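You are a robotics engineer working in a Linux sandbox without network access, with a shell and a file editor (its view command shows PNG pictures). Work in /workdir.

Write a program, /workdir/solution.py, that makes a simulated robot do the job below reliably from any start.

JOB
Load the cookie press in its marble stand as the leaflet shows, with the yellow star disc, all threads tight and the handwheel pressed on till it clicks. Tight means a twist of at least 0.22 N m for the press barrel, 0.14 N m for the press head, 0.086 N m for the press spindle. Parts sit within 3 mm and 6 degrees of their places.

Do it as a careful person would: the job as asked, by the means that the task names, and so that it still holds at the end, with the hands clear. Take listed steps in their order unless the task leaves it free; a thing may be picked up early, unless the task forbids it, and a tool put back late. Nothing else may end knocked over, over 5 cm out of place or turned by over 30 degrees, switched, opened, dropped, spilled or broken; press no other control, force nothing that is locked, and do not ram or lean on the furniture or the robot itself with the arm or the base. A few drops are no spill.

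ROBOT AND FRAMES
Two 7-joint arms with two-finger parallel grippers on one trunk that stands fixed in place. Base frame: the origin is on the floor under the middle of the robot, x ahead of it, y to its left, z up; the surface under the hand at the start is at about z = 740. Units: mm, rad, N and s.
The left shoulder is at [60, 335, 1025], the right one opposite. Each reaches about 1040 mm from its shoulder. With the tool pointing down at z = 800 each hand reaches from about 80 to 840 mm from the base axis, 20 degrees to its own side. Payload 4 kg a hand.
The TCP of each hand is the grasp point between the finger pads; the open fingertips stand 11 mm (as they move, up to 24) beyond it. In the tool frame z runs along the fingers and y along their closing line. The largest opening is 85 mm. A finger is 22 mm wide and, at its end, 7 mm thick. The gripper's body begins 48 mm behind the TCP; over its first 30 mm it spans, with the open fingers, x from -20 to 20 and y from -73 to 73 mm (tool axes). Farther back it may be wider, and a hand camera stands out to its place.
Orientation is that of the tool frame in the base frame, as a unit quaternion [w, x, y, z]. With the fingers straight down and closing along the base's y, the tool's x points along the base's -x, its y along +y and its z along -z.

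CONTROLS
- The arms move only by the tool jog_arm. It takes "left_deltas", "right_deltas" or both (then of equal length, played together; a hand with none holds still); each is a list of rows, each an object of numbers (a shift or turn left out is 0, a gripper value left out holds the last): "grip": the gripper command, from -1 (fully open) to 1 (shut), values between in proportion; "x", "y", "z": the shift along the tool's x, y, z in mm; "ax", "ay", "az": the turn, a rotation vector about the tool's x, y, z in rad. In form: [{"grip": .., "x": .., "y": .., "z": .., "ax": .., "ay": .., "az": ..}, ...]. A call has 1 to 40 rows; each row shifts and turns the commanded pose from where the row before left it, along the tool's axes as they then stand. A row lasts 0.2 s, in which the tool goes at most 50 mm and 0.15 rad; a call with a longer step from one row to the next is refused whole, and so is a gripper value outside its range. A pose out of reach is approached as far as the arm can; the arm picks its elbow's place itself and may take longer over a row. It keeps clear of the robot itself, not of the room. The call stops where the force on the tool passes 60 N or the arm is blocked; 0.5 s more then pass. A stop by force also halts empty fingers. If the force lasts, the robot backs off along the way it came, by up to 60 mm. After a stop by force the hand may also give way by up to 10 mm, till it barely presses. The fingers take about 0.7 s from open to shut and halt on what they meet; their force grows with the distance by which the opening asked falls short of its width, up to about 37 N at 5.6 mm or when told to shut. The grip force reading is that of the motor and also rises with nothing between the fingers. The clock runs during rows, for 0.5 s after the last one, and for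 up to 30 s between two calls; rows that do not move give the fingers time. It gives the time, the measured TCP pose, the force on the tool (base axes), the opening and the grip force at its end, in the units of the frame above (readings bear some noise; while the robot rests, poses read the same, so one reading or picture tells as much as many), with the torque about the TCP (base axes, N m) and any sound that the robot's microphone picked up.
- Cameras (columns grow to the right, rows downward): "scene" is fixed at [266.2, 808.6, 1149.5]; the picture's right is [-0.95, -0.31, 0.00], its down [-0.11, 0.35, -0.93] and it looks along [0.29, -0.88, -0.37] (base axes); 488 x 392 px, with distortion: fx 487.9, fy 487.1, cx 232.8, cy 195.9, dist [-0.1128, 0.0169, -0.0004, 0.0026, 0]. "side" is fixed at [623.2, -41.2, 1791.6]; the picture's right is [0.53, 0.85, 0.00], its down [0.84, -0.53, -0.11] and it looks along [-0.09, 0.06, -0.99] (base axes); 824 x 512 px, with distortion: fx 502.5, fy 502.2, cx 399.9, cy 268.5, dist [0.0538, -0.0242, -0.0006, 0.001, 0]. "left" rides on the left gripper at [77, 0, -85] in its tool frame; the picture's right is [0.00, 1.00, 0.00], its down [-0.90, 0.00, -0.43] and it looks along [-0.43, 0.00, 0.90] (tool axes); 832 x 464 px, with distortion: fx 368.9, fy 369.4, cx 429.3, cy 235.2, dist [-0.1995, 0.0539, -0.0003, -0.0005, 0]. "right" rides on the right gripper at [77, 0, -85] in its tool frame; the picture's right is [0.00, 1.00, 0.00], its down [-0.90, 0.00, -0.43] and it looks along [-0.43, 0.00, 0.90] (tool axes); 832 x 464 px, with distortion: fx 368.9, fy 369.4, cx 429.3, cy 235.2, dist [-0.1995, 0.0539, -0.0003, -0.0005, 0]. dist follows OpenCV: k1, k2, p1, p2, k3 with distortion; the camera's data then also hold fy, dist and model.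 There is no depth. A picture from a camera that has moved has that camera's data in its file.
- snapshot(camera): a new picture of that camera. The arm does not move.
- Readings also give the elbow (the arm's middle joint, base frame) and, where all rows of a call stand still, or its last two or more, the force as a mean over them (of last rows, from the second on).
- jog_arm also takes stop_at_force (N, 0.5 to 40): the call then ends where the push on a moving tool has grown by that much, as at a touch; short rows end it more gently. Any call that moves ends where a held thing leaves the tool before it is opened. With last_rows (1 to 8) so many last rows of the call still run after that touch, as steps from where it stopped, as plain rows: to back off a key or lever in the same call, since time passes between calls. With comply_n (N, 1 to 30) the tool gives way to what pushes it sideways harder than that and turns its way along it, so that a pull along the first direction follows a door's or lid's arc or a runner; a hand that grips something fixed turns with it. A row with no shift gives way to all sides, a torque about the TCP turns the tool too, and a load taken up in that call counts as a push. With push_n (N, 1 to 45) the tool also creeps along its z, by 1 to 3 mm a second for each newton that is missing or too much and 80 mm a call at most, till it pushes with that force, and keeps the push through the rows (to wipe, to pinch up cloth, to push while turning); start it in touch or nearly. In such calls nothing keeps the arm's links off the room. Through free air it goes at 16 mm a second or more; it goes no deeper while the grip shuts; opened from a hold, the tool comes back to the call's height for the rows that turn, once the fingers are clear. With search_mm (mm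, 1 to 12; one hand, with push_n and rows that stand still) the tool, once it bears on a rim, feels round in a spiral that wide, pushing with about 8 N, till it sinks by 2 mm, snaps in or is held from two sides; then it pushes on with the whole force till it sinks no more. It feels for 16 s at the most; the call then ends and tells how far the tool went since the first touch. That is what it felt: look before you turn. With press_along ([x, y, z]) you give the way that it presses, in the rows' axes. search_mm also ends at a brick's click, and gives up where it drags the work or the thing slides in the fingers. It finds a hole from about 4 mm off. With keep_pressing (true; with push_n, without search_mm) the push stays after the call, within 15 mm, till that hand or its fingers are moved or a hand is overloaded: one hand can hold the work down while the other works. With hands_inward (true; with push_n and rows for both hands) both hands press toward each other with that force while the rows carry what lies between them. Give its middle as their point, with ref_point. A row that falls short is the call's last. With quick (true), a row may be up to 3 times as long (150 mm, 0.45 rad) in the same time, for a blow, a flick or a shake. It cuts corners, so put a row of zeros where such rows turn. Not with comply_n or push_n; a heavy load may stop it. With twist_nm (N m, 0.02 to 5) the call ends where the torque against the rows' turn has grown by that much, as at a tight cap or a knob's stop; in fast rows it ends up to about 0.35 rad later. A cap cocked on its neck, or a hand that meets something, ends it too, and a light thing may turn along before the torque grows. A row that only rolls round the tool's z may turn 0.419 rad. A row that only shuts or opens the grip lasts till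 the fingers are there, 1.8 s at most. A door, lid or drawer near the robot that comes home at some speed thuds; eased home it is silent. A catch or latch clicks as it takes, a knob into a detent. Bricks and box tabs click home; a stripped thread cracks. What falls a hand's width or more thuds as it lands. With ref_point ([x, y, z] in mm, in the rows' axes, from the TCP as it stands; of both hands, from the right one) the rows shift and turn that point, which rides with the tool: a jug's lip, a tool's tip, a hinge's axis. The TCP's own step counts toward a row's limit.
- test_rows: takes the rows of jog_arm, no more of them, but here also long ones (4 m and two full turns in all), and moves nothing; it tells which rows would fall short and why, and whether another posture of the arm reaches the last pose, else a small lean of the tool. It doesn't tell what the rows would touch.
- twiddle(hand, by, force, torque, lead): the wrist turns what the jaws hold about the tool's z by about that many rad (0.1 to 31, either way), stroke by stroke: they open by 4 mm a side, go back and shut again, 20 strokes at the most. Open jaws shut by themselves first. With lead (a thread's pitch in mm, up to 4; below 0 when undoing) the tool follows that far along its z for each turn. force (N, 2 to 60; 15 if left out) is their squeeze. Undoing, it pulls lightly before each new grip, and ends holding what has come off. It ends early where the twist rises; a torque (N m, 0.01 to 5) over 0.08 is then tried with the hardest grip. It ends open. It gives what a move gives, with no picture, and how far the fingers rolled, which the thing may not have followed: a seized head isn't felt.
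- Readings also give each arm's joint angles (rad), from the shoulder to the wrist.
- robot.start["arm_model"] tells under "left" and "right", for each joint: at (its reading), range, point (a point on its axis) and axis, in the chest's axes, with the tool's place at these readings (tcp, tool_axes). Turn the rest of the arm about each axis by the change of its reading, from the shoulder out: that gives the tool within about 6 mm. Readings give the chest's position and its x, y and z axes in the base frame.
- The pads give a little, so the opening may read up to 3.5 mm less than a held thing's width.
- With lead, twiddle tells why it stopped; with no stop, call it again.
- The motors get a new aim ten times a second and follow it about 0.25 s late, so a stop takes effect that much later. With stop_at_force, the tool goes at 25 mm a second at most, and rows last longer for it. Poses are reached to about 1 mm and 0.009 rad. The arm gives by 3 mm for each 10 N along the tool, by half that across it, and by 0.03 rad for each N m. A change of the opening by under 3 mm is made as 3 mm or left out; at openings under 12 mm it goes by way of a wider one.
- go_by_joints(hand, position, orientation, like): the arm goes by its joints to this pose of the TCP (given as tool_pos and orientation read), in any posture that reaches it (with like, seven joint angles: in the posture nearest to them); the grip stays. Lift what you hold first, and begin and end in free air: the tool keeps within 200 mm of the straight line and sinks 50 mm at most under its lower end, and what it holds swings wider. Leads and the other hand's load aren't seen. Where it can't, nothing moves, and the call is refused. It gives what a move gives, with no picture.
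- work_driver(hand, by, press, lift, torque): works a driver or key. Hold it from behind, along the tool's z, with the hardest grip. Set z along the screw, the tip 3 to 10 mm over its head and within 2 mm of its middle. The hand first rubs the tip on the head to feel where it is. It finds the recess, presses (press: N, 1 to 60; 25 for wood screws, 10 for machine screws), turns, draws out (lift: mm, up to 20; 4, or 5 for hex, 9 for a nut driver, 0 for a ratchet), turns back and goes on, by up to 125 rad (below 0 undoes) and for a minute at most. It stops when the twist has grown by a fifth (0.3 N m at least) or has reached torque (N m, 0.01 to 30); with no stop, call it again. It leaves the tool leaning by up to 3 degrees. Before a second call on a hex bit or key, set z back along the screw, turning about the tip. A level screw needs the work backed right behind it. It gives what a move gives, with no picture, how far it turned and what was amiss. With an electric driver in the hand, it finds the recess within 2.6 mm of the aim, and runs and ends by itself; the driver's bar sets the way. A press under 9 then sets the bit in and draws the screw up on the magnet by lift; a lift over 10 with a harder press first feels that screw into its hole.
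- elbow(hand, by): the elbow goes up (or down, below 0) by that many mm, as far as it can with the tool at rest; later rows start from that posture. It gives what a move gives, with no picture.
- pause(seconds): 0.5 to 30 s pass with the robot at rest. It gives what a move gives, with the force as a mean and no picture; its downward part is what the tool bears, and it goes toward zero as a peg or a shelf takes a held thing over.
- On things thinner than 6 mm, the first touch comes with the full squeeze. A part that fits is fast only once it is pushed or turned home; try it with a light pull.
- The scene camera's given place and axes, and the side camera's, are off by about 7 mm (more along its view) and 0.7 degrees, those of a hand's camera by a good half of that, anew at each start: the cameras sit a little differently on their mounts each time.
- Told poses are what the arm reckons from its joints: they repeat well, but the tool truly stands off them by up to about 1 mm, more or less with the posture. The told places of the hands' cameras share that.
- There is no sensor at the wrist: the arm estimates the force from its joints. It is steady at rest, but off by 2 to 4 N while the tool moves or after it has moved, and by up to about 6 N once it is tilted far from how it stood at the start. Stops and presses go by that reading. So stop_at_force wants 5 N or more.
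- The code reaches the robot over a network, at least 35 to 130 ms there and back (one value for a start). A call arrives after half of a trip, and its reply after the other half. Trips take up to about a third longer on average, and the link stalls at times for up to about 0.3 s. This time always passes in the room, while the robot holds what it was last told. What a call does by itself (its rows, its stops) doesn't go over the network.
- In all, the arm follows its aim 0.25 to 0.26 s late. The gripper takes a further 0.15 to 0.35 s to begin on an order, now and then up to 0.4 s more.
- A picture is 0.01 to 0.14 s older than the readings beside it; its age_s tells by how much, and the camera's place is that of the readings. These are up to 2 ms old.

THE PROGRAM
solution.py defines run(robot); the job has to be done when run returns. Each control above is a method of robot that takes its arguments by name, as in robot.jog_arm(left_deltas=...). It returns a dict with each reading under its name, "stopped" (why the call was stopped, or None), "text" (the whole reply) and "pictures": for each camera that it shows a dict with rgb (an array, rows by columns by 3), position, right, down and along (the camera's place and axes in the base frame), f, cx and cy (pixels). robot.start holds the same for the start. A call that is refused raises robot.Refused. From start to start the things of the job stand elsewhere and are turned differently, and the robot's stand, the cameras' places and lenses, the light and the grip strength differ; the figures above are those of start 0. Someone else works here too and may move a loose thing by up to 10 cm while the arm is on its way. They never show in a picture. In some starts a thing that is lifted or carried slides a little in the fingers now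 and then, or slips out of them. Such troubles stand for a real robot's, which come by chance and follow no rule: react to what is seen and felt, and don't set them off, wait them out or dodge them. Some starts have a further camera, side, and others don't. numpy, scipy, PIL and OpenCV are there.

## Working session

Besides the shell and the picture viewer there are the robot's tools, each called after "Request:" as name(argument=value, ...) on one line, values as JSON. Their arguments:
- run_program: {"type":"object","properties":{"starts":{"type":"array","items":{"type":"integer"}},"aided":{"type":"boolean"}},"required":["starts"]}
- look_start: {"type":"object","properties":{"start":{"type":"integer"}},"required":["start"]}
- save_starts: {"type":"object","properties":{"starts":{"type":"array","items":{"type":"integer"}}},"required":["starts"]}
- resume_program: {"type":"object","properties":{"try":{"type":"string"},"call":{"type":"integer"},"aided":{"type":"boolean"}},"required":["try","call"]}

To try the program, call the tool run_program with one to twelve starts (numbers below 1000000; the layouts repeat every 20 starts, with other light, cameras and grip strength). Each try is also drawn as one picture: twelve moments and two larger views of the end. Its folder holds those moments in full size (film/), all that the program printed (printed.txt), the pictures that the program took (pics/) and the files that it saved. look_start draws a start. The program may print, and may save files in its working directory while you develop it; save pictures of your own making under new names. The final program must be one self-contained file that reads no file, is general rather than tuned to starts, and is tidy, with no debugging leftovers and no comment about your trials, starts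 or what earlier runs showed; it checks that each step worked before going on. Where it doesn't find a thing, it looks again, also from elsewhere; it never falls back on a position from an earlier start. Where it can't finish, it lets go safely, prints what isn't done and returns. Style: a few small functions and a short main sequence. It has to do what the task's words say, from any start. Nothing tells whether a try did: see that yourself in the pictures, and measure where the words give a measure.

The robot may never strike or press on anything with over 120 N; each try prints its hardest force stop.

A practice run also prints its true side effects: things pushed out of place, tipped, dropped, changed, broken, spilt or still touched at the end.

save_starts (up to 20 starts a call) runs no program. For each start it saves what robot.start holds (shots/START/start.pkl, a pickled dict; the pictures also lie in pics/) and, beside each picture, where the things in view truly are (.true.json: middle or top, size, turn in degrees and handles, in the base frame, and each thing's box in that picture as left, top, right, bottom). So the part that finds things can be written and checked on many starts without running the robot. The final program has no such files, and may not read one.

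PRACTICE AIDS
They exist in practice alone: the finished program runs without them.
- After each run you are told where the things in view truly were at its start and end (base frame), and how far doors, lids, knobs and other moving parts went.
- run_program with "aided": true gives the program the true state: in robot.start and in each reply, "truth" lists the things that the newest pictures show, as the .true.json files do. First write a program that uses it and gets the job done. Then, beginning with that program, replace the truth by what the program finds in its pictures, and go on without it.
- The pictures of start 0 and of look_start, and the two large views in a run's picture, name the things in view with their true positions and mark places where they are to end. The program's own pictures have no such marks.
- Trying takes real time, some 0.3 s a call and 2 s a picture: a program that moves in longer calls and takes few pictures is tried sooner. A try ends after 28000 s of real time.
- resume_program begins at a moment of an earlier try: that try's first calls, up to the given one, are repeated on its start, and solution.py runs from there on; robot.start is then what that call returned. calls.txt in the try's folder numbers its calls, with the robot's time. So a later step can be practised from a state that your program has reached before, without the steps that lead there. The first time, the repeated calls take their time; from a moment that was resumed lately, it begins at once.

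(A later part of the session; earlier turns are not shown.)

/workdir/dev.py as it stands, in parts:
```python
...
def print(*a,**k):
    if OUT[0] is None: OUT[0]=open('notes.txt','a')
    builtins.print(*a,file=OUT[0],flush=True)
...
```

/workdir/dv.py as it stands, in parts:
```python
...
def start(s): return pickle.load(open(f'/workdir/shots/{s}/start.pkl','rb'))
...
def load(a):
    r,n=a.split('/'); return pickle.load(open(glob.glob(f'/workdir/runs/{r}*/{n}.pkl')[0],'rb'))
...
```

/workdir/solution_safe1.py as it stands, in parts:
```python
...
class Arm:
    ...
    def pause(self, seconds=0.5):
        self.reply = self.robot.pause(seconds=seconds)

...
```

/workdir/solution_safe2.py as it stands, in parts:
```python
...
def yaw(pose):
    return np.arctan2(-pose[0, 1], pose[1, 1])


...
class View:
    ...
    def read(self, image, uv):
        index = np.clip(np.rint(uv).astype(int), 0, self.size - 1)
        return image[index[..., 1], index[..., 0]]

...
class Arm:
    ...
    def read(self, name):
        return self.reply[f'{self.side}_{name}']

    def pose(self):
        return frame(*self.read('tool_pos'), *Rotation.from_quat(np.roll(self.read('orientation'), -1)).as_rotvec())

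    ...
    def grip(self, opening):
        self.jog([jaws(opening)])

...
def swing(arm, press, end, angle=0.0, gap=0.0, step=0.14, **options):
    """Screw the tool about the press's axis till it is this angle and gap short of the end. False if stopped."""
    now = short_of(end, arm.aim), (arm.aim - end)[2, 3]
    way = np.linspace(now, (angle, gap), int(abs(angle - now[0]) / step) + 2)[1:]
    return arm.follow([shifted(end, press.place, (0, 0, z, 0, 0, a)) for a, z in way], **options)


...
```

```bash
cd /workdir && sed -n 1,470p solution.py
```

```text
"""Load the cookie press in its marble stand, in the order that the leaflet shows.

The hand cameras are calibrated on the finger pads. Parts are found by laying their
outlines over the pictures, and are measured again in the fingers before they go in.
Poses are 4 x 4 matrices in mm; a part's frame has its origin at its foot, z along its axis.
"""
import itertools
from collections import namedtuple

import cv2
import numpy as np
from numpy import radians as rad
from numpy.linalg import inv, norm
from scipy.ndimage import map_coordinates
from scipy.spatial.transform import Rotation

# ------------------------------------------------------------------ the things

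TABLE = 740
TRAY = TABLE + 4
SLAB = TABLE + 22
CLEAR = TABLE + 128     # above all that stands in the trays
HIGH = TABLE + 340      # for the TCP, so that what it holds passes over the press
HOVER = 32              # from a held part's foot down to the rim that it is to enter

# A body of revolution: (radius, height) along its outside and its bore; either may be a hexagon.
Solid = namedtuple('Solid', 'outer bore hexagon', defaults=((), None))
# Read on circles (radius, height): hue in degrees, saturation, and value over the picture's median.
Colour = namedtuple('Colour', 'circles hue saturation value', defaults=((-60, 300), (0, 1), (0, 9)))
# proof: the twist in N m that it must bear, well over what counts as tight.
Thread = namedtuple('Thread', 'pitch proof')
# seat: its foot's height over the stand's slab when home; rest: when it is set on (None: it is let fall).
# width: across the grip; hold: the fingertips' height over its foot; ask: the opening asked for to hold it.
# lies: the level that it waits on; glow: the colour that the barrel's polished bore takes from it.
Part = namedtuple('Part', 'name hand solid colour seat rest width hold ask lies thread glow',
                  defaults=(None, 0, 0, 0, TRAY, None, None))

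SOCKET = Part('marble stand', 'left', Solid([(38, 0), (38, 10)], [(27.1, 0), (27.1, 10)], 'bore'),
              Colour([(34, 10)], value=(0, 0.7)), seat=0, lies=SLAB)
RING = Part('nose ring', 'left',
            Solid([(26.5, 0), (26.5, 24)], [(14.9, 0), (14.9, 7.9), (22.5, 7.9), (22.5, 24)], 'outer'),
            Colour([(24.5, 24)], (10, 34), (0.33, 1)), seat=0, rest=0, width=53, hold=14)
DISC = Part('star disc', 'right', Solid([(21.75, 0), (21.75, 4)]),
            Colour([(17, 4)], (35, 60), (0.6, 1)), seat=8, width=43.5, hold=-1, ask=40, lies=TABLE + 16)
BARREL = Part('barrel', 'left', Solid([(22, 0), (22, 115)], [(19, 0), (19, 113.5), (20.1, 115)]),
              Colour([(8, 115)], value=(0, 0.7)), seat=12, rest=18, width=44.5, hold=85, thread=Thread(3, 0.38))
COCOA = Part('cocoa dough', 'right', Solid([(15.6, 0), (17.75, 2.3), (17.75, 23.3), (15.5, 26)]),
             Colour([(12, 26)], (9, 29), (0.25, 0.72), (0, 1.1)), seat=12, width=35.3, hold=14, ask=32.2,
             glow=Colour([(19, 40)], (-30, 39), value=(0, 0.6)))
VANILLA = COCOA._replace(name='vanilla dough', colour=Colour([(12, 26)], (30, 66), (0.15, 0.58), (0.7, 9)), seat=38,
                         glow=Colour([(19, 40)], (25, 80), value=(0.34, 9)))
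CHERRY = COCOA._replace(name='cherry dough', colour=Colour([(12, 26)], (-40, 8), (0.25, 0.58), (0.45, 9)), seat=64,
                        glow=Colour([(19, 40)], (-55, 14), value=(0.25, 9)))
PISTON = Part('piston', 'left', Solid([(18.4, 0), (18.4, 17), (8, 17.5), (8, 35.6)]),
              Colour([(6, 30)], saturation=(0, 0.4), value=(0.5, 9)), seat=90, width=16, hold=24)
HEAD = Part('head', 'left',
            Solid([(26.5, 0), (26.5, 12.7), (25, 14.4), (11, 14.4), (11, 26)],
                  [(22.6, 0), (22.6, 6), (5, 6), (5, 22), (6.7, 26)]),
            Colour([(19, 14)], (10, 34), (0.45, 1)), seat=117, rest=123, width=53.5, hold=2, thread=Thread(3, 0.3))
SPINDLE = Part('spindle', 'left',
               Solid([(3.9, 0), (5, 2), (5, 70), (12.1, 70), (12.1, 82.8), (5, 82.8), (5, 92), (3.5, 94)]),
               Colour([(9, 15), (8, 78)], saturation=(0, 0.4)), seat=126, rest=138, width=24, hold=71,
               thread=Thread(4, 0.22))
WHEEL = Part('handwheel', 'left', Solid([(12, 0), (12, 14), (22.9, 14), (22.9, 25), (0, 29)], [(5.5, 0), (5.5, 11)]),
             Colour([(12, 27)], (-14, 11), (0.52, 1)), seat=209, rest=210, width=45.5, hold=10)
ORDER = (RING, DISC, BARREL, COCOA, VANILLA, CHERRY, PISTON, HEAD, SPINDLE, WHEEL)
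DOUGHS = (COCOA, VANILLA, CHERRY)
COLLAR, HOLDER = Solid([(12.1, 70), (12.1, 82.8)]), Solid([(13, 0), (13, 39.5)])    # of the spindle


class Setback(Exception):
    """A step went wrong in a way that another try may mend."""


class Failure(Exception):
    """The job can't go on."""


def height(part):
    return part.solid.outer[-1][1]


def standing(part):
    """What shows of a part that waits in its tray."""
    return [COLLAR, HOLDER] if part is SPINDLE else [part.solid]


def raised(solid, by):
    return Solid([(r, z + by) for r, z in solid.outer], [(r, z + by) for r, z in solid.bore], solid.hexagon)


# ------------------------------------------------------------------ poses

def frame(x=0.0, y=0.0, z=0.0, ax=0.0, ay=0.0, az=0.0):
    """The pose (or poses) with this shift and this rotation vector."""
    values = np.stack(np.broadcast_arrays(x, y, z, ax, ay, az), -1)
    pose = np.zeros(values.shape[:-1] + (4, 4))
    pose[..., :3, :3] = Rotation.from_rotvec(values[..., 3:]).as_matrix()
    pose[..., :3, 3], pose[..., 3, 3] = values[..., :3], 1
    return pose


def between(a, b):
    """The shift and rotation vector that lead from pose a to pose b, in a's axes."""
    step = inv(a) @ b
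    return np.r_[step[:3, 3], Rotation.from_matrix(step[:3, :3]).as_rotvec()]


def apply(pose, points):
    return points @ np.swapaxes(pose[..., :3, :3], -1, -2) + pose[..., None, :3, 3]


def shifted(pose, pivot, move):
    """The pose after a move (shift, rotation vector) about the pivot."""
    return pivot @ frame(*np.transpose(move)) @ inv(pivot) @ pose


def yaw(pose):
    return np.arctan2(-pose[0, 1], pose[1, 1])


def distance(a, b):
    """How far apart two poses are, as seen from above."""
    return norm((a - b)[:2, 3])


def at_height(pose, z):
    return frame(z=z - pose[2, 3]) @ pose


def finger_tip(opening):
    """How far the fingertips stand beyond the TCP."""
    return np.sqrt(57.15 ** 2 - (opening / 2 - 5) ** 2) - 32.2


def grasp_at(z, opening, lean):
    """The tool's pose in a part's frame: fingertips at this height, pads on its axis, wrist leaning back."""
    return frame(z=z + 7, ay=np.pi - lean) @ frame(z=7 / np.cos(lean) - finger_tip(opening))


# ------------------------------------------------------------------ seeing

MOUNT = frame(77, 0, -85, ay=rad(-25.44)) @ frame(az=np.pi / 2)     # of a hand camera in the tool frame, nominally
NUDGES = np.diag([0.1] * 3 + [0.002] * 3)
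# The edges of a finger pad: from, to, and the spacing of points on them; y counts outward from its face.
PAD_EDGES = (((-6, 0, 11), (5, 0, 11), 1), ((-11, 0, -24), (-11, 0, 5), 1.5),
             ((11, 1.4, -24), (11, 1.4, 4), 1.5), ((11, 6.45, -24), (11, 6.45, 4), 1.5),
             ((11, 2, -26.5), (11, 6, -26.5), 0.5), ((10, 1, 8.8), (10, 5, 8.8), 0.5))


class View:
    """A hand camera's picture. Edges are rows of a point and a direction along the edge."""

    def __init__(self, picture, tool_pos, opening, mount):
        self.lens, self.opening, self.held = picture, opening, None
        told = Rotation.from_matrix(np.array([picture[k] for k in ('right', 'down', 'along')]).T)
        self.tool = frame(*tool_pos, *(told * Rotation.from_matrix(MOUNT[:3, :3].T)).as_rotvec())
        self.camera = self.tool @ mount
        self.rgb = cv2.GaussianBlur(picture['rgb'].astype(np.float32), (0, 0), 0.8)
        self.hsv = cv2.cvtColor(cv2.GaussianBlur(self.rgb, (0, 0), 1.2), cv2.COLOR_RGB2HSV)
        self.hsv[..., 0] = (self.hsv[..., 0] + 60) % 360 - 60
        self.hsv[..., 2] /= np.median(self.hsv[..., 2])
        gx, gy = np.gradient(self.rgb, axis=1), np.gradient(self.rgb, axis=0)
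        xx, yy, xy = (gx * gx).sum(2), (gy * gy).sum(2), (gx * gy).sum(2)
        self.noise = np.sqrt(np.median(xx + yy)) + 0.05
        field = np.dstack([xx - yy, 2 * xy]) / (xx + yy + (2.5 * self.noise) ** 2)[..., None]
        self.field = cv2.GaussianBlur(field.astype(np.float32), (0, 0), 0.8)
        self.size = np.array(self.rgb.shape[1::-1])

    def pixels(self, points):
        seen = apply(inv(self.camera), points)
        x, y = np.moveaxis(np.clip(seen[..., :2] / np.maximum(seen[..., 2:], 1e-3), -2, 2), -1, 0)
        k1, k2, p1, p2, k3 = self.lens['dist']
        r2 = x * x + y * y
        gain = 1 + r2 * (k1 + r2 * (k2 + r2 * k3))
        u = x * gain + 2 * p1 * x * y + p2 * (r2 + 2 * x * x)
        v = y * gain + 2 * p2 * x * y + p1 * (r2 + 2 * y * y)
        return np.stack([self.lens['f'] * u + self.lens['cx'], self.lens['fy'] * v + self.lens['cy']], -1)

    def read(self, image, uv):
        index = np.clip(np.rint(uv).astype(int), 0, self.size - 1)
        return image[index[..., 1], index[..., 0]]

    def shows(self, colour, poses, share=0.6):
        """Whether a part at each of these poses would have its colour."""
        probes = np.array([polar(r, a, z) for r, z in colour.circles for a in rad(np.arange(0, 360, 45))])
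        hsv = self.read(self.hsv, self.pixels(apply(poses, probes)))
        low, high = np.transpose(colour[1:])
        return ((hsv >= low) & (hsv <= high)).all(-1).mean(-1) >= share

    def normals(self, edges, poses):
        """The pixels of edge points, and the directions across the edges there."""
        uv = self.pixels(apply(poses, edges[:, :3]))
        along = self.pixels(apply(poses, edges[:, :3] + 0.1 * edges[:, 3:])) - uv
        return uv, along[..., ::-1] * [1, -1] / (norm(along, axis=-1, keepdims=True) + 1e-9)

    def rates(self, edges, pose, pivot):
        """How many pixels each edge point goes across its edge, per mm or rad about the pivot."""
        uv, n = self.normals(edges, pose)
        moved = self.pixels(apply(shifted(pose, pivot, NUDGES), edges[:, :3]))
        return ((moved - uv) * n).sum(-1).T / NUDGES.diagonal()

    def agreement(self, edges, poses):
        """How well the picture's own edges run along these: about 0 by chance, 1 at best."""
        uv, n = self.normals(edges, poses)
        field = self.read(self.field, uv)
        return (field[..., 0] * (n[..., 0] ** 2 - n[..., 1] ** 2) + field[..., 1] * 2 * n[..., 0] * n[..., 1]).mean(-1)

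    def offsets(self, edges, pose, reach):
        """For each edge point, the pixels to the nearest edge in the picture, and how clear that is."""
        uv, n = self.normals(edges, pose)
        steps = np.arange(-reach - 1, reach + 1.1, 0.5)
        line = uv[:, None] + n[:, None] * steps[:, None]
        at = np.stack([line + side * n[:, None, ::-1] * [1, -1] for side in (-1, 0, 1)])
        profile = np.stack([map_coordinates(self.rgb[..., c], [at[..., 1], at[..., 0]], order=1, mode='nearest').mean(0)
                            for c in range(3)], -1)
        slope = norm(profile[:, 2:] - profile[:, :-2], axis=-1)
        a, b, c = slope[:, :-2], slope[:, 1:-1], slope[:, 2:]
        clear = np.where((b >= a) & (b > c), b ** 2 / (b ** 2 + (3 * self.noise) ** 2), 0)
        best = np.arange(len(uv)), np.argmax(clear * np.exp(-0.5 * (steps[2:-2] / reach) ** 2), 1)
        peak = 0.25 * (a - c)[best] / np.minimum((a - 2 * b + c)[best], -1e-6)
        return steps[best[1] + 2] + np.clip(peak, -0.25, 0.25), clear[best]


def polar(r, angle, z):
    return r * np.cos(angle), r * np.sin(angle), z


def segment(a, b, spacing=2.0):
    """Edge points from a to b."""
    a, way = np.array(a, float), np.subtract(b, a)
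    count = max(int(norm(way) / spacing), 1)
    return [np.r_[a + way * (i + 0.5) / count, way / norm(way)] for i in range(count)]


def circle(r, z):
    return [(*polar(r, a, z), -np.sin(a), np.cos(a), 0) for a in np.linspace(0, 2 * np.pi, int(3 * r) + 6)[1:]]


def contours(profile, hexagon, eye):
    """The rims and flanks of one surface, as seen from the eye."""
    edges, corners = [], rad(np.arange(0, 361, 60))
    if hexagon:
        profile = [(r / 0.866, z) for r, z in profile]
    for r, z in profile:
        if hexagon:
            edges += [e for a, b in zip(corners, corners[1:]) for e in segment(polar(r, a, z), polar(r, b, z))]
        elif r:
            edges += circle(r, z)
    for (r, z0), (r1, z1) in zip(profile, profile[1:]):
        if r == r1:
            spread = np.arccos(r / max(norm(eye[:2]), r))
            sides = corners[1:] if hexagon else np.arctan2(eye[1], eye[0]) + np.array([-spread, spread])
            edges += [e for a in sides for e in segment(polar(r, a, z0), polar(r, a, z1), 3)]
    return edges


def inside(solid, points, margin=0.1):
    """Which of these points lie in the solid's material."""
    x, y, z = np.moveaxis(points, -1, 0)
    radius, flats = np.hypot(x, y), np.maximum(abs(y), 0.5 * abs(y) + 0.866 * abs(x))
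    radii, heights = np.transpose(solid.outer)
    filled = (flats if solid.hexagon == 'outer' else radius) < np.interp(z, heights, radii, -9, -9) - margin
    if solid.bore:
        radii, heights = np.transpose(solid.bore)
        filled &= (flats if solid.hexagon == 'bore' else radius) > np.interp(z, heights, radii, -9, -9) + margin
    return filled


def outline(view, body, pose, screens=(), share=0.2):
    """The edges of a body's solids that the camera sees; none if the hand hides all but that share of them."""
    eye = (inv(pose) @ view.camera)[:3, 3]
    edges = np.array([e for s in body for e in contours(s.outer, s.hexagon == 'outer', eye)
                      + contours(s.bore, s.hexagon == 'bore', eye)])
    rays = edges[:, None, :3] + (eye - edges[:, None, :3]) * (np.linspace(0.05, 0.9, 70) ** 2)[:, None]
    facing = ~np.any([inside(solid, rays) for solid in (*body, *screens)], (0, 2))
    edges, rays = edges[facing], rays[facing]
    x, y, z = np.moveaxis(apply(inv(view.tool) @ pose, rays), -1, 0)
    up, out = finger_tip(view.opening) - z, abs(y) - view.opening / 2
    hidden = (abs(x) < 14) & (up > -1) & (out > -0.7) & (out < 9 + 1.5 * up)
    if view.held:
        hidden |= inside(view.held[0]._replace(bore=()), apply(inv(view.held[1]) @ pose, rays), -1.5)
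    uv = view.pixels(apply(pose, edges[:, :3]))
    seen = ~hidden.any(1) & ((uv > 3) & (uv < view.size - 4)).all(1)
    return edges[seen] if seen.sum() >= max(30, share * len(edges)) else None


def search(view, edges, pose, pivot, span):
    """The move about the pivot, on a grid within the span, that lays the edges best on the picture."""
    counts = np.rint(np.percentile(abs(view.rates(edges, pose, pivot)), 80, axis=0) * span / 2).astype(int)
    ticks = [np.linspace(-s, s, 2 * count + 1) if count else [0] for s, count in zip(span, counts)]
    grid = np.array(list(itertools.product(*ticks)))
    few = edges[::len(edges) // 100 + 1]
    scores = np.concatenate([view.agreement(few, shifted(pose, pivot, moves))
                             for moves in np.array_split(grid, len(grid) // 2000 + 1)])
    return grid[np.argmax(scores)], scores.max()


def settle(view, edges, pose, pivot, span, move, reach):
    """Refine a move so that the edges fall on those in the picture; the span limits what they leave open."""
    now = shifted(pose, pivot, move)
    offset, clear = view.offsets(edges, now, reach)
    rates, prior = view.rates(edges, now, pivot), 4 / np.maximum(span, 1e-6) ** 2
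    step = np.zeros(6)
    for width in (reach, 1, 0.5, 0.5):
        weighted = rates.T * clear * (400 / len(edges)) / (1 + ((offset - rates @ step) / width) ** 2)
        step = np.linalg.solve(weighted @ rates + np.diag(prior), weighted @ offset - prior * move)
    return move + step


def match(view, body, pose, span, pivot=None, screens=(), share=0.2):
    """The pose of a body within the span (mm, rad) of the given one, and the picture's agreement with it."""
    pivot, move = pose if pivot is None else pivot, np.zeros(6)
    for reach in (0, 2.5, 1.5, 1.5):
        edges = outline(view, body, shifted(pose, pivot, move), screens, share)
        if edges is None:
            return pose, 0.0
        if reach:
            move = settle(view, edges, pose, pivot, span, move, reach)
        else:
            move, _ = search(view, edges, pose, pivot, span)
    pose = shifted(pose, pivot, move)
    return pose, view.agreement(edges, pose)


def scan(view, body, colour, z, screens=(), away_from=np.eye(4)):
    """The best match of an upright body anywhere on the table (or None), and the picture's agreement with it."""
    turn = 0.52 * any(solid.hexagon for solid in body)
    spots = frame(*np.mgrid[-20:20:4, -20:20:4].reshape(2, -1))
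    guesses = []
    for x, y in itertools.product(range(340, 900, 40), range(-560, 600, 40)):
        cell = frame(x, y, z)
        uv = view.pixels(cell[None, :3, 3])
        if ((uv > 0) & (uv < view.size)).all() and view.shows(colour, cell @ spots).any():
            edges = outline(view, body, cell, screens, 0.7)
            if edges is not None:
                move, score = search(view, edges, cell, cell, (21, 21, 0, 0, 0, turn))
                guesses.append((score, cell @ frame(*move)))
    guesses = [g for g in guesses if view.shows(colour, g[1]) and distance(g[1], away_from) > 45]
    guesses.sort(key=lambda g: -g[0])
    found = [match(view, body, pose, (5, 5, 3, 0, 0, turn / 3), None, screens, 0.8) for _, pose in guesses[:4]]
    return max(found, key=lambda f: f[1], default=(None, 0.0))


def calibrate(view):
    """The camera's true mount, from a picture of the wide open pads, and the picture's agreement with it."""
    edges = np.array([e for side in (-1, 1) for *ends, spacing in PAD_EDGES
                      for e in segment(*[(x, side * (42.5 + y), z) for x, y, z in ends], spacing)])
    move, _ = search(view, edges, view.tool, view.camera, (9, 9, 16, 0, 0, 0))
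    for reach in (3, 2, 1.5, 1.5):
        move = settle(view, edges, view.tool, view.camera, (12, 12, 16, 0.025, 0.025, 0.025), move, reach)
    return MOUNT @ inv(frame(*move)), view.agreement(edges, shifted(view.tool, view.camera, move))


# ------------------------------------------------------------------ the arms

POSTURE = [-0.15, 0.45, -0.7, 1.45, 0.3, 1.35, 2.5]     # elbow up and out; the arms' joints are mirrored
# Viewpoints of the left hand over the table (x, y, z, lean in degrees); the right hand's are mirrored.
SURVEYS = ((555, 275, 1030, 0), (660, 275, 1010, 9), (570, 90, 1080, 5), (470, 280, 1020, 0), (600, 430, 1020, 5),
           (470, 400, 1040, 0))
PARKED = 5                  # the viewpoint that is out of the other hand's way
LEANS = rad(np.arange(0, 37, 3))
WRIST, REACH = 310, 716     # from the wrist to the TCP, and the farthest from the shoulder to the wrist


def jaws(opening):
    return {'grip': float(np.clip(1 - opening / 42.5, -1, 1))}


class Arm:
    """One arm. aim: the pose last commanded; grasp: the tool's pose in the frame of what it holds, or None;
    source: where that came from; heard: the sounds since it was brought to the press."""

    def __init__(self, robot, side):
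        self.robot, self.side, self.reply = robot, side, robot.start
        self.sign = 1 if side == 'left' else -1
        self.shoulder = np.add(robot.start['chest position'], [60, 335 * self.sign, 0])
        self.aim, self.mount, self.grasp, self.source, self.heard = self.pose(), MOUNT, None, None, ''

    def read(self, name):
        return self.reply[f'{self.side}_{name}']

    def pose(self):
        return frame(*self.read('tool_pos'), *Rotation.from_quat(np.roll(self.read('orientation'), -1)).as_rotvec())

    def foot(self):
        """Where the foot of what it holds has got to."""
        return (self.pose() @ inv(self.grasp))[:3, 3]

    def reaches(self, pose):
        return norm(pose[:3, 3] - WRIST * pose[:3, 2] - self.shoulder) < REACH

    def bearing(self, place):
        return np.arctan2(place[1, 3] - self.shoulder[1], place[0, 3] - self.shoulder[0])

    def facing(self, place, hexagon=None, aside=0.0):
        """An upright frame at this place, turned so that the wrist is well within its range."""
        heading = self.bearing(place) + self.sign * (aside + rad(4 if hexagon else 12))
        if hexagon:
            heading += (yaw(place) - heading) % rad(60)
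        return frame(*place[:3, 3], az=heading)

    def survey(self, index):
        x, y, z, lean = SURVEYS[index]
        return frame(x, y * self.sign, z, az=self.sign * rad(8)) @ frame(ay=np.pi - rad(lean))

    def follow(self, poses, **options):
        """Go through these poses, one a row. False if a stop ended it early."""
        rows = [dict(zip(('x', 'y', 'z', 'ax', 'ay', 'az'), between(a, b).round(6).tolist()))
                for a, b in zip([self.aim, *poses], poses)]
        self.aim = poses[-1]
        return all(self.jog(rows[first:first + 40], **options) for first in range(0, len(rows), 40))

    def line(self, pose, step):
        way = between(self.aim, pose)
        count = int(max(norm(way[:3]) / step, norm(way[3:]) / 0.14)) + 1
        return [self.aim @ frame(*way * (i + 1) / count) for i in range(count)]

    def move(self, *poses, step=45):
        for pose in poses:
            if not self.follow(self.line(pose, step)):
                raise Setback(self.reply['stopped'])

    def feel(self, pose, step=4, force=6):
        """Go slowly toward a pose. False if the tool met something on the way."""
        return self.follow(self.line(pose, step), stop_at_force=force)

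    def rise(self, z, step=25):
        if self.aim[2, 3] < z - 2:
            self.move(at_height(self.aim, z), step=step)

    def cross(self, pose, z):
        """Go to a pose, or to over it, staying above this height."""
        self.rise(z)
        self.move(at_height(pose, max(pose[2, 3], z)))

    def trim(self, about=np.eye(4)):
        """Take it that the aim of this point (a frame in the tool) is where the point has got to."""
        self.aim = frame(*(self.pose() @ about - self.aim @ about)[:3, 3]) @ self.aim

    def line_up(self, pose):
        """Go to a pose nearby, and make up for what the tool falls short of it."""
        self.move(pose, step=5)
        self.trim()
        self.move(pose, step=5)

    def take(self, reply):
        self.reply = reply
        self.heard += reply['text'].partition('heard:')[2]

    def jog(self, rows, **options):
        """Play these rows. False if a stop ended them early."""
        self.take(self.robot.jog_arm(**{f'{self.side}_deltas': rows}, **options))
        stop = self.reply['stopped']
        if stop:
            self.aim = self.pose()
            if self.grasp is not None and 'left the tool' in stop:
                self.grasp = None
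                raise Setback('it slipped out of the fingers')
        return not stop

    def grip(self, opening):
        self.jog([jaws(opening)])

    def push_down(self, force, **options):
        """Press straight down with this force."""
        self.jog([{}] * 8, push_n=force, press_along=(-self.aim[2, :3]).tolist(), **options)
        self.aim = self.pose()

    def pinch(self, opening):
```

```bash
cd /workdir && sed -n 470,915p solution.py
```

```text
    def pinch(self, opening):
        """Close on a soft thing. Asking for a little more at once keeps the jaws from tightening on it."""
        for ask in opening - np.array([0, 0, 0, 0.5, 1, 2, 3]):
            self.grip(ask + 9)
            self.jog([{**jaws(ask), 'z': 0.01}, {**jaws(ask + 0.8), 'z': -0.01}, {}, {}])
            if self.read('finger_force') > 1.35 and self.read('opening') < ask + 1.5:
                return

    def put_back(self):
        """Set what the hand holds down where it came from."""
        tool, self.grasp = self.source @ self.grasp, None
        self.feel(at_height(self.aim, HIGH), force=15)
        self.feel(at_height(tool, HIGH), force=15)
        self.feel(frame(z=25) @ tool, force=12)
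        self.feel(tool, step=2)
        self.grip(self.read('opening') + 12)

    def look(self):
        self.take(self.robot.pause(seconds=0.5))
        picture = self.robot.snapshot(camera=self.side)['pictures'][self.side]
        return View(picture, self.read('tool_pos'), self.read('opening'), self.mount)

    def get_ready(self):
        """Take up a known posture, and calibrate the camera on the open fingers."""
        pose = self.survey(0)
        turn = np.roll(Rotation.from_matrix(pose[:3, :3]).as_quat(), 1)
        self.take(self.robot.go_by_joints(hand=self.side, position=pose[:3, 3].tolist(), orientation=turn.tolist(),
                                          like=POSTURE))
        self.aim = self.pose()
        for index in range(len(SURVEYS)):
            self.move(self.survey(index))
            mount, score = calibrate(self.look())
            if score > 0.6:
                self.mount = mount
                return
        raise Failure(f'the {self.side} camera does not make out its fingers')


# ------------------------------------------------------------------ the press

class Press:
    """The stand (place: the floor of its socket), the parts that are in it, and the last one brought to it."""

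    def __init__(self):
        self.place, self.parts, self.offered = None, [SOCKET], None

    def solids(self, but=None):
        return [raised(part.solid, part.seat) for part in self.parts if part is not but]

    def topmost(self):
        return max(self.parts, key=lambda part: part.seat + height(part))

    def rim(self, *more):
        """The height of its top, as it is or with more parts in it."""
        return SLAB + max(part.seat + height(part) for part in (*self.parts, *more))

    def crossing(self):
        """The height at which a part's foot passes over the trays and the press."""
        return max(CLEAR, self.rim() + HOVER)

    def landing(self, arm, part):
        """The pose in which this arm holds a part with its foot on the rim."""
        place = arm.facing(at_height(self.place, self.rim()), part.solid.hexagon)
        return place @ frame(az=FIRST_TURN * bool(part.thread))

    def find(self, arm):
        """Look for the stand's socket from one viewpoint after another."""
        for index in (2, 0, 1, 3, 4):
            arm.cross(arm.survey(index), HIGH)
            place, score = scan(arm.look(), [SOCKET.solid], SOCKET.colour, SLAB, self.solids(but=SOCKET))
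            if score > 0.4:
                self.place = frame(*place[:2, 3], SLAB, az=yaw(place))
                return
        raise Failure('the marble stand is not to be seen')

    def measure(self, view):
        """Bring the place up to date from a close view of the topmost part. False if that isn't there."""
        top = self.topmost()
        body, pivot = [raised(top.solid, top.seat)], at_height(self.place, self.rim())
        span = (7, 7, 0.6, 0.005, 0.005, 0.12 * bool(top.solid.hexagon))
        pose, score = match(view, body, self.place, span, pivot, self.solids(but=top))
        if score > 0.3:
            self.place = frame(*(pose @ inv(self.place) @ pivot)[:2, 3], SLAB, az=yaw(pose))
        return score > 0.3


# ------------------------------------------------------------------ fetching

def least_lean(arm, places, z, opening):
    """The most upright grasp with which the arm reaches all these places."""
    for lean in LEANS:
        corner = 10 * np.sin(lean) if z > 0 else 0      # of a leaning fingertip, to be kept off the ground
        grasp = grasp_at(max(z, min(z, 2) + corner), opening, lean)
        if all(arm.reaches(place @ grasp) for place in places):
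            return grasp
    raise Setback('it is out of reach')


def plan_grasp(arm, part, place, press):
    """The grasp on a part with which the arm can lift it and bring it over the press."""
    places = [at_height(spot, press.crossing()) for spot in (place, press.landing(arm, part))]
    on_a_post = place[2, 3] > TRAY + 5
    return least_lean(arm, places, part.hold if on_a_post else max(part.hold, 0.6), part.width)


def sightings(arm, part, press):
    """Places where a part seems to stand, from one viewpoint after another. A faint match waits for a better one."""
    found = []
    for index in 2 * list(range(len(SURVEYS))):
        arm.cross(arm.survey(index), press.crossing() + 25)
        found.append(scan(arm.look(), standing(part), part.colour, part.lies, away_from=press.place))
        place, score = max(found, key=lambda sighting: sighting[1])
        if score > max(0.61 - 0.06 * len(found), 0.33):
            yield at_height(place, part.lies)
            found = []


def look_closely(arm, part, place, span, levels):
    """The place of a part that stands on one of these levels near the given place, its score, and the picture."""
    view, turn = arm.look(), 0.1 * bool(part.solid.hexagon)
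    fits = [match(view, standing(part)[:1], at_height(place, z), (span, span, 0.01, 0, 0, turn)) for z in levels]
    seen, score = max(fits, key=lambda fit: fit[1] + 0.06 * (fit is fits[0]))
    return seen, score, view


def approach(arm, part, press, aside):
    """Find a part and bring the open hand over it. Gives its place."""
    for place in sightings(arm, part, press):
        place = arm.facing(place, part.solid.hexagon, aside)
        hover = frame(z=height(part) - part.hold + 30) @ place @ plan_grasp(arm, part, place, press)
        arm.grip(part.width + 14)
        arm.cross(hover, press.crossing() + 25)
        if arm.feel(hover, step=5, force=8):
            place, score, view = look_closely(arm, part, place, 14, (part.lies, *{TABLE, TRAY, SLAB} - {part.lies}))
            if score > 0.37 and view.shows(part.colour, place):
                return place
    raise Setback('it is not to be seen')


def close_on(arm, part):
    """Grip a part as hard as it may be gripped."""
    if part in DOUGHS:
        arm.pinch(part.ask)
    elif part is DISC:
        arm.grip(part.width + 4)
        arm.grip(part.ask)
    else:
        arm.grip(0)
    if not -6 < arm.read('opening') - part.width < 2:
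        raise Setback('the fingers missed it')


def pick(arm, part, press, aside):
    """Take hold of a part, with the hand turned aside by this angle, and lift it off its place."""
    place = approach(arm, part, press, aside)
    grasp = plan_grasp(arm, part, place, press)
    arm.move(frame(z=height(part) - part.hold + 15) @ place @ grasp)
    arm.trim()
    if not arm.feel(place @ grasp, step=5, force=8):
        raise Setback('the fingers met something')
    place, score, _ = look_closely(arm, part, place, 3, [place[2, 3]])
    if score < 0.23:
        raise Setback('it is no longer between the fingers')
    close_on(arm, part)
    arm.source, arm.grasp = place, inv(place) @ arm.pose()
    arm.grasp[1, 3] = 0     # the jaws have centred it
    arm.move(frame(z=42 if part is SPINDLE else 15) @ arm.aim, step=8)


def measure_held(arm, part):
    """Look how the part sits in the fingers, and give the picture. It has slid only if that fits clearly better."""
    view = arm.look()
    expected, pads = view.tool @ inv(arm.grasp), view.tool @ frame(z=finger_tip(part.width) - 7)
    pivot, turn = frame(*(pads - expected)[:3, 3]) @ expected, 0.03 * bool(part.solid.hexagon)
    squash = np.diag([1, view.opening / part.width if part in DOUGHS else 1, 1, 1])
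    spans = [(1.5, 1, 0.02, 0, 0, turn), (0.05, 1, 10, 0, 0.2, turn), (4, 1, 10, 0, 0.12, turn)]    # ever freer
    fits = [match(view, [part.solid], expected @ squash, span, pivot) for span in spans]
    pose, score = fits[np.argmax([score - 0.06 * rank for rank, (_, score) in enumerate(fits)])]
    pose = pose @ inv(squash)
    if score < 0.25 and view.opening > part.ask + 1.5:
        arm.put_back()
        raise Setback('it sat askew in the fingers')
    if score < 0.25:
        arm.grasp = None
        raise Setback('it is not in the fingers')
    arm.grasp, view.held = inv(pose) @ view.tool, (part.solid, pose)
    return view


# ------------------------------------------------------------------ fitting

FIRST_TURN = rad(25)
FELT, SEEN = 2.5, 4     # how far from its level a part that has got there may seem to be, by touch and by sight


def carry(arm, part, press):
    """Bring the held part just over the press, upright and in line with it. Gives its pose there."""
    def over(gap):
        return frame(z=gap) @ press.landing(arm, part)

    arm.rise(press.crossing() + arm.grasp[2, 3])
    arm.move(at_height(over(0), press.crossing()) @ arm.grasp, over(HOVER) @ arm.grasp, step=35)
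    if not press.measure(measure_held(arm, part)):
        press.place = None
        raise Setback('the press is not where it was')
    arm.move(over(7) @ arm.grasp, step=8)
    press.measure(measure_held(arm, part))
    arm.trim(inv(arm.grasp))
    return over(2)


def lower(arm, part, pose, level):
    """Lower the held part toward a pose, a little harder each time. True once its foot is down at the level."""
    for force in (6, 8, 10):
        arm.feel(pose @ arm.grasp, step=1.5, force=force)
        if arm.foot()[2] < level + FELT:
            return True
    return False


def set_on(arm, part, press):
    """Lower the held part till it rests on the press or, if it is to fall, till the fingers are just over the rim."""
    over = carry(arm, part, press)
    if part.rest is None:
        tips = apply(arm.grasp, np.array([[x, 0, finger_tip(part.width)] for x in (-9, 9)]))
        goal = level = press.rim() + 0.7 - tips[:, 2].min()
    else:
        level = SLAB + part.rest
        goal = level - 5
    arm.move(over @ arm.grasp, step=2)
    if not lower(arm, part, at_height(over, goal), level) and part.rest is not None:
        arm.push_down(8, search_mm=4)
        arm.push_down(2)
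        press.place[:2, 3] = arm.foot()[:2]
    if abs(arm.foot()[2] - level) > FELT:
        raise Setback('it did not go in')


def swing(arm, press, end, angle=0.0, gap=0.0, step=0.14, **options):
    """Screw the tool about the press's axis till it is this angle and gap short of the end. False if stopped."""
    now = short_of(end, arm.aim), (arm.aim - end)[2, 3]
    way = np.linspace(now, (angle, gap), int(abs(angle - now[0]) / step) + 2)[1:]
    return arm.follow([shifted(end, press.place, (0, 0, z, 0, 0, a)) for a, z in way], **options)


def short_of(end, tool):
    """The angle that the tool has yet to turn, clockwise, to get to the end."""
    return (yaw(tool) - yaw(end) + rad(45)) % (2 * np.pi) - rad(45)


def widest_stroke(arm, part, press):
    """The tool's pose at the end of a stroke on the seated part, and the angle that the arm can sweep up to it."""
    end = frame(*press.place[:2, 3], SLAB + part.seat, az=arm.bearing(press.place) + rad(5))
    strokes = []
    for lean in LEANS[:-2]:
        grasp = grasp_at(part.hold - 3, part.width, lean)
        top = frame(z=part.rest - part.seat) @ end
        reached = itertools.takewhile(lambda a: arm.reaches(top @ frame(az=a) @ grasp), rad(np.arange(0, 271, 5)))
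        strokes.append((max(reached, default=0), -lean, end @ grasp))
    sweep, _, tool = max(strokes, key=lambda stroke: stroke[:2])
    return tool, max(sweep, rad(30))


def screw_home(arm, part, press, gap):
    """Run a part down by the gap with a light grip, which slips at the end, and tighten it."""
    end, sweep = widest_stroke(arm, part, press)
    arm.grip(part.width + 9)
    arm.line_up(frame(z=gap) @ end)
    per_rad = part.thread.pitch / (2 * np.pi)
    total = gap / per_rad + rad(20)
    count = int(total / sweep) + 1
    for _ in range(count):
        swing(arm, press, end, total / count, gap)
        arm.grip(part.width - 3)
        gap = max(gap - per_rad * total / count, 0)
        swing(arm, press, end, 0, gap)
        arm.grip(part.width + 9)
    tighten(arm, part, press, end)


def tighten(arm, part, press, end):
    """Turn slowly with a hard grip till the part has borne its proof twist three times running."""
    borne = 0
    for _ in range(12):
        swing(arm, press, end, rad(35))
        swing(arm, press, end, rad(30))
        arm.grip(0)
        stopped = not swing(arm, press, end, step=0.02, twist_nm=part.thread.proof)
        firm = stopped and arm.read('opening') > part.width - 3
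        arm.grip(part.width + 9)
        borne = borne + 1 if firm else 0
        if borne == 3:
            return
    raise Setback('it does not come tight')


def start_thread(arm, part, press):
    """Give the held part its first turn. Gives the gap that is left."""
    angle = FIRST_TURN + rad(7)
    drop = angle * part.thread.pitch / (2 * np.pi)
    swing(arm, press, shifted(arm.aim, press.place, (0, 0, -drop, 0, 0, -angle)))
    return part.rest - part.seat - drop


def click_home(arm, part, press):
    """Take hold of the part on the press and push it down, harder and harder, till it clicks."""
    seat = arm.facing(frame(z=part.rest) @ press.place)
    arm.grip(part.width + 9)
    arm.line_up(seat @ least_lean(arm, [frame(z=40) @ seat], part.hold, part.width))
    arm.grip(0)
    for force in (15, 25, 35, 45, 45):
        arm.push_down(force)
        if 'snap' in arm.heard:
            break
    arm.push_down(1)
    arm.grip(part.width + 9)
    if 'snap' not in arm.heard:
        raise Setback('it did not click')


def tamp(arm, part, press):
    """Nudge a part that has stuck on its way down with the shut fingers."""
    top = arm.facing(at_height(press.place, max(SLAB + part.seat + height(part), press.rim() - 10)))
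    tool = top @ least_lean(arm, [frame(z=50) @ top], 1, 0)
    arm.move(frame(z=50) @ tool)
    arm.grip(0)
    arm.feel(tool, step=2, force=5)
    arm.move(frame(z=50) @ tool, step=10)
    arm.grip(part.width + 9)


def drive_home(arm, part, press, gap):
    """Finish a part that stands this gap over its seat."""
    if part.thread:
        screw_home(arm, part, press, max(gap, 0))
    elif part is WHEEL:
        click_home(arm, part, press)
    elif gap > SEEN:
        tamp(arm, part, press)


# ------------------------------------------------------------------ checking

def viewpoint(arm, part, press, aside):
    """The tool's pose for a look at a part in the press."""
    over = arm.facing(at_height(press.place, press.rim(part)), aside=aside / 2)
    return over @ least_lean(arm, [over], 40, part.width)


def peer_in(arm, part, press):
    """Look straight down into the barrel, with the hand turned round. True if this dough lies uppermost in it."""
    start, eye = arm.aim, arm.facing(at_height(press.place, press.rim() + 170), aside=rad(140))
    arm.move(eye @ frame(ay=np.pi + rad(25)) @ frame(*-arm.mount[:3, 3]))
    view, seat = arm.look(), frame(z=part.seat) @ press.place
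    arm.move(start)
    return view.shows(part.glow, seat)


def inspect(arm, part, press, aside):
    """Back off and look at the part in the press. Gives how far it stands over its seat, or None if it isn't seen."""
    arm.rise(press.rim(part) + 12 + finger_tip(part.width), step=10)
    arm.move(viewpoint(arm, part, press, aside))
    view, seat = arm.look(), frame(z=part.seat) @ press.place
    if part is DISC:
        return 0.0 if view.shows(part.colour, seat, 0.3) else None
    if part in DOUGHS:
        stuck = at_height(seat, press.rim() - 11)
        if view.shows(part.colour, stuck, 1):
            return (stuck - seat)[2, 3]
        return 0.0 if peer_in(arm, part, press) else None
    middle, span = frame(z=6) @ seat, (2.5, 2.5, 10, 0.02, 0.02, 0.06 * bool(part.solid.hexagon))
    screens = [raised(solid, SLAB - middle[2, 3]) for solid in press.solids()]
    pose, score = match(view, [part.solid], middle, span, frame(z=height(part)) @ middle, screens)
    return (pose - seat)[2, 3] if score > (0.26 if part in (HEAD, SPINDLE, WHEEL) else 0.5) else None


# ------------------------------------------------------------------ the job

def bring(arm, part, press, aside):
    """Fetch a part, set it on the press and let go of it. Gives the gap that is left to screw down."""
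    if press.place is None:
        press.find(arm)
    if arm.grasp is None:
        pick(arm, part, press, aside)
    arm.heard, press.offered = '', part
    set_on(arm, part, press)
    arm.grasp = None
    gap = start_thread(arm, part, press) if part.thread else 0.0
    arm.grip(part.width + 9)
    return gap


def recover(arm, part, press, aside):
    """Get clear after a setback. Gives the gap of the part if it has got into the press all the same."""
    if arm.grasp is not None:
        arm.feel(frame(z=20) @ arm.aim, force=15)
        return None
    arm.grip(part.width + 14)
    arm.feel(at_height(arm.aim, max(arm.aim[2, 3], press.crossing() + 25)), force=15)
    if press.place is None or press.offered is not part:
        return None
    arm.cross(viewpoint(arm, part, press, aside), press.crossing() + 25)
    return inspect(arm, part, press, aside)


def fit(arm, part, press):
    """Get one part home. After a setback, see how things stand and go on from there, with the hand turned aside."""
    for attempt, aside in enumerate(rad([0, 15, 45, 90, 0, 15, 45, 90])):
        try:
            gap = recover(arm, part, press, aside) if attempt else None
            if gap is None:
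                gap = bring(arm, part, press, aside)
            drive_home(arm, part, press, gap)
            gap = inspect(arm, part, press, aside)
            if gap is None or gap > SEEN:
                raise Setback('it does not show on its seat')
            press.parts.append(part)
            return
        except Setback as setback:
            print(f'{part.name}: {setback}')
    raise Failure(f'the {part.name} could not be fitted')


def withdraw(arm):
    """Let go safely, and take the hand clear."""
    if arm.grasp is not None:
        arm.put_back()
    arm.grip(arm.read('opening') + 9)
    if arm.feel(at_height(arm.aim, HIGH), force=15):
        arm.feel(arm.survey(PARKED), force=15)


def run(robot):
    left, right, press = Arm(robot, 'left'), Arm(robot, 'right'), Press()
    try:
        right.get_ready()
        left.get_ready()
        for part in ORDER:
            arm, other = (left, right) if part.hand == 'left' else (right, left)
            other.cross(other.survey(PARKED), press.crossing() + 25)
            fit(arm, part, press)
    except (Failure, Setback, robot.Refused) as trouble:
        print(f'Stopped: {trouble}. Not done: {", ".join(p.name for p in ORDER if p not in press.parts)}.')
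    withdraw(left)
    withdraw(right)
```

```bash
cd /workdir && grep -n -i -A1 "barrel" runs/026_start108/notes.txt | head -60; ls runs/029_start208; cat runs/029_start208/printed.txt; python3 - <<'E'
import pickle
log=pickle.load(open('/workdir/runs/026_start108/log.pkl','rb'))
print(log[-1]['truth'].keys())
for k in ('press barrel','press head','press spindle','nose ring'): print(log[-1]['truth'].get(k))
E
```

```text
39:  95.0 [76] scan barrel 0 (663.5 271.6 743.8 yaw -0.0) 0.71
40:  99.4 [81] hover barrel [0.18 -0.78 0.00 | 0.00 -0.00 -0.00] [0.79, 0.37, 0.69] True 0.79
41-         TRUE [663.0, 270.0] [744.0, 859.0] yaw -76.0 tilt 0 stand ([548.0, 44.0], -82.0) est [663.8 270.8 744. ]
42: 103.7 [85] around barrel [-0.23 -0.16 0.00 | 0.00 -0.00 -0.00] [0.78] True 0.78
43-         TRUE [663.0, 270.0] [744.0, 859.0] yaw -76.0 tilt 0 stand ([548.0, 44.0], -82.0) est [663.6 270.7 744. ]
44: 105.7 [86] gripped barrel 44.00 30.90 [-0.79 -0.44 0.29 | -0.11 -0.12 0.06]
45- 106.7 [87] lifted 44.00 31.80
--
47: 112.5 [92] held barrel [-0.05 0.15 -2.30 | 0.00 0.02 0.00] [0.54, 0.74, 0.75] 0.74
48-         TRUE [547.0, 43.0] [815.0, 930.0] yaw -73.0 tilt 0 stand ([548.0, 44.0], -82.0) est [548.8  43.5 814.7]
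--
50: 115.9 [95] held barrel [-0.13 -0.01 0.00 | 0.00 0.00 -0.00] [0.76, 0.75, 0.78] 0.76
51-         TRUE [549.0, 43.0] [792.0, 907.0] yaw -73.0 tilt 0 stand ([548.0, 44.0], -82.0) est [549.8  44.3 792.1]
--
54: 120.1 [97] set on barrel 6 [0.44 -0.76 -0.19 | -0.00 0.02 0.15] [0.5, 0.3, 1.0] True
55- 122.6 [99] stroke 270.00 -1.00
--
60: 178.0 [118] proof barrel True True -6.19 0.20 0.20 44.00 30.60 [-0.9, -0.6, 0.5]
61-      [123] jog_arm: stopped in row 7 (left hand): the torque grew by the amount asked; the commanded pose is now the measured one
62: 184.4 [123] proof barrel True True -5.39 0.10 0.20 43.70 30.50 [-0.2, 0.4, 0.2]
63-      [128] jog_arm: stopped in row 7 (left hand): the torque grew by the amount asked; the commanded pose is now the measured one
64: 191.7 [128] proof barrel True True -5.85 0.19 0.31 43.70 30.20 [-0.6, -1.1, -0.5]
65: 197.3 [133] inspect barrel [0.40 -0.21 0.21 | 0.13 -0.13 0.00] False 0.71
66-         TRUE [548.0, 44.0] [774.0, 889.0] yaw -80.0 tilt 0 stand ([548.0, 44.0], -82.0) est [549.5  44.7 774.2]
--
78: 226.0 [154] measure press barrel [-0.60 -0.76 -0.10 | 0.05 -0.01 0.00] 0.73
79- 228.6 [157] held cocoa dough [-0.04 -0.02 -0.00 | -0.00 0.00 -0.00] [0.62, 0.62, 0.62] 0.62
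--
81: 228.6 [157] measure press barrel [0.07 -0.09 -0.05 | 0.10 0.03 0.00] 0.80
82- 232.6 [159] set on cocoa dough 6 [-0.43 0.09 -0.69 | -0.48 -0.20 0.17] [-1.0, -0.2, 0.1] False
--
99: 273.6 [189] measure press barrel [-0.05 0.23 -0.17 | 0.13 -0.03 0.00] 0.81
100- 276.1 [192] held vanilla dough [-0.03 0.00 -0.00 | -0.00 0.00 0.00] [0.71, 0.71, 0.7] 0.71
--
102: 276.1 [192] measure press barrel [-0.07 -0.32 -0.11 | 0.08 -0.00 0.00] 0.84
103- 280.1 [194] set on vanilla dough 6 [0.45 -0.93 -0.80 | -0.33 -0.28 -0.00] [0.6, -1.3, 2.3] False
--
119: 321.5 [224] measure press barrel [0.11 0.25 -0.13 | 0.06 0.02 0.00] 0.77
120- 324.0 [227] held cherry dough [-0.01 -0.00 -0.00 | -0.00 0.00 0.00] [0.75, 0.74, 0.75] 0.75
--
122: 324.0 [227] measure press barrel [0.01 -0.25 -0.06 | 0.10 0.00 0.00] 0.80
123- 327.9 [229] set on cherry dough 6 [-0.35 -0.64 -0.68 | -0.56 -0.18 -0.07] [0.8, -0.2, 1.7] False
--
138: 367.7 [258] measure press barrel [0.63 0.52 0.06 | 0.10 0.00 -0.00] 0.82
139- 370.2 [261] held piston [-0.01 -0.00 -0.00 | -0.00 -0.00 -0.00] [0.64, 0.64, 0.63] 0.64
--
141: 370.2 [261] measure press barrel [-0.07 -0.09 0.11 | 0.13 -0.06 -0.00] 0.82
142- 375.5 [263] set on piston 6 [0.04 -0.79 -1.07 | 0.02 -0.16 -0.26] [1.0, -0.4, 0.4] False
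--
164: 433.6 [307] measure press barrel [0.05 -0.00 0.04 | 0.18 0.01 0.00] 0.85
165- 436.3 [310] held head [0.01 -0.00 -0.00 | 0.00 0.00 -0.00] [0.7, 0.71, 0.71] 0.70
--
167: 436.3 [310] measure press barrel [0.05 0.15 -0.01 | 0.06 -0.13 0.00] 0.84
168-      [312] jog_arm: stopped in row 8 (left hand): the force on the tool changed by as much as was asked; the commanded pose now lies on the row's line
calls.txt
film
film.png
pics
printed.txt
solution.py
nose ring: it slipped out of the fingers
head: it slipped out of the fingers
dict_keys(['marble stand', 'nose ring', 'star disc', 'cocoa dough', 'vanilla dough', 'cherry dough', 'press piston', 'press barrel', 'press head', 'press spindle', 'press handwheel', 'diamond disc', 'dough tray', 'flower disc', 'leaflet', 'press tray'])
{'name': 'press barrel', 'centre': [548.0, 44.0, 831.0], 'size': [45.0, 45.0, 115.0], 'yaw': -85.0, 'tilt': 0, 'foot_top_z': [774.0, 889.0]}
{'name': 'press head', 'centre': [548.0, 44.0, 892.0], 'size': [54.0, 54.0, 26.0], 'yaw': -101.0, 'tilt': 0, 'foot_top_z': [879.0, 905.0]}
{'name': 'press spindle', 'centre': [548.0, 44.0, 935.0], 'size': [24.0, 24.0, 94.0], 'yaw': -111.0, 'tilt': 0, 'foot_top_z': [888.0, 982.0]}
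{'name': 'nose ring', 'centre': [548.0, 44.0, 774.0], 'size': [53.0, 61.0, 24.0], 'yaw': -84.0, 'tilt': 0, 'foot_top_z': [762.0, 786.0]}
```

```bash
cd /workdir && grep -n "twist" runs/029_start208/calls.txt | head -20; wc -l runs/029_start208/calls.txt; sed -n '/^def tighten/,/^def start_thread/p' press.py; grep -n -i "twist" runs/026_start108/notes.txt | head
```

```text
491 runs/029_start208/calls.txt
def tighten(arm, part, press, end):
    """Turn slowly with a hard grip till the part has borne its proof twist three times running."""
    borne = 0
    for _ in range(12):
        swing(arm, press, end, rad(35))
        swing(arm, press, end, rad(30))
        arm.grip(0)
        before, m0 = arm.pose(), arm.read('moment')[2]  # DEV
        stopped = not swing(arm, press, end, step=0.02, twist_nm=part.thread.proof)
        firm = stopped and arm.read('opening') > part.width - 3
        note('proof', part.name, stopped, firm, np.degrees(yaw(arm.pose()) - yaw(before)), m0, arm.read('moment')[2], arm.read('opening'), arm.read('finger_force'), arm.read('wrist_force'))
        arm.grip(part.width + 9)
        borne = borne + 1 if firm else 0
        if borne == 3:
            return
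    raise Setback('it does not come tight')


def start_thread(arm, part, press):
```

```bash
cd /workdir && cat > exp2.py <<'E'
"""Experiment: how tight are the threads after the normal tightening? True angles under rising twists."""
import numpy as np, press as P, builtins
from numpy import radians as rad
NAME={'barrel':('press barrel','nose ring'),'head':('press head','press barrel'),'spindle':('press spindle','press head')}
NEED={'barrel':0.22,'head':0.14,'spindle':0.086}
def main(robot):
    tighten0=P.tighten
    back = int(robot.start['left_tool_pos'][0]*10)%2==0
    def angles(part):
        robot.pause(seconds=0.5); r=robot.snapshot(camera='scene'); t={x['name']:x for x in r['truth']}
        if not all(n in t for n in NAME[part.name]):
            r=robot.snapshot(camera='left'); t.update({x['name']:x for x in r['truth']})
        return [t[n]['yaw'] if n in t else np.nan for n in NAME[part.name]]
    def rel(a): return a[0]-a[1]
    def wrap(x): return (x+180)%360-180
    def tighten(arm,part,press,end):
        a00=angles(part); tighten0(arm,part,press,end); a0=angles(part); out=[]
        builtins.print(part.name,'tighten turned it',wrap(rel(a0)-rel(a00)),'mate',wrap(a0[1]-a00[1]))
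        need=NEED[part.name]
        for T in [need*0.5,need*0.75,need,need,need*1.25,need*1.5,need*1.75,need*2,need*2.5,need*3,need*4,need*5]:
            P.swing(arm,press,end,rad(-5)); P.swing(arm,press,end,0); arm.grip(0); b=arm.pose(); m0=arm.read('moment')[2]
            ok=P.swing(arm,press,end,rad(25),step=0.02,twist_nm=round(T,3)); turn=np.degrees(P.yaw(arm.pose())-P.yaw(b)); m1=arm.read('moment')[2]
            arm.grip(part.width+9); a=angles(part)
            out.append('T%.2f %s tool%.1f part%+.0f mate%+.0f'%(T,'free' if ok else 'stop',turn,wrap(rel(a)-rel(a0)),wrap(a[1]-a0[1])))
            if ok: break
        builtins.print('  UNDO',' | '.join(out))
        tighten0(arm,part,press,end); a1=angles(part); builtins.print('  retightened to',wrap(rel(a1)-rel(a0))); out=[]
        for T in part.thread.proof*np.array([1,1.3,1.6,2]):
            P.swing(arm,press,end,rad(35)); P.swing(arm,press,end,rad(30)); arm.grip(0); b=arm.pose()
            ok=P.swing(arm,press,end,step=0.02,twist_nm=round(float(T),3)); turn=np.degrees(P.yaw(arm.pose())-P.yaw(b))
            arm.grip(part.width+9); a=angles(part)
            out.append('T%.2f %s tool%.1f part%+.0f mate%+.0f'%(T,'free' if ok else 'stop',turn,wrap(rel(a)-rel(a1)),wrap(a[1]-a1[1])))
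        builtins.print('  ON',' | '.join(out), arm.heard)
    P.tighten=tighten
    P.run(robot)
E
cat > solution.py <<'E'
import sys; sys.path.insert(0,'/workdir')
import dev, exp2
def run(robot): dev.run(robot, exp2.main)
E
```

```text
(no output)
```

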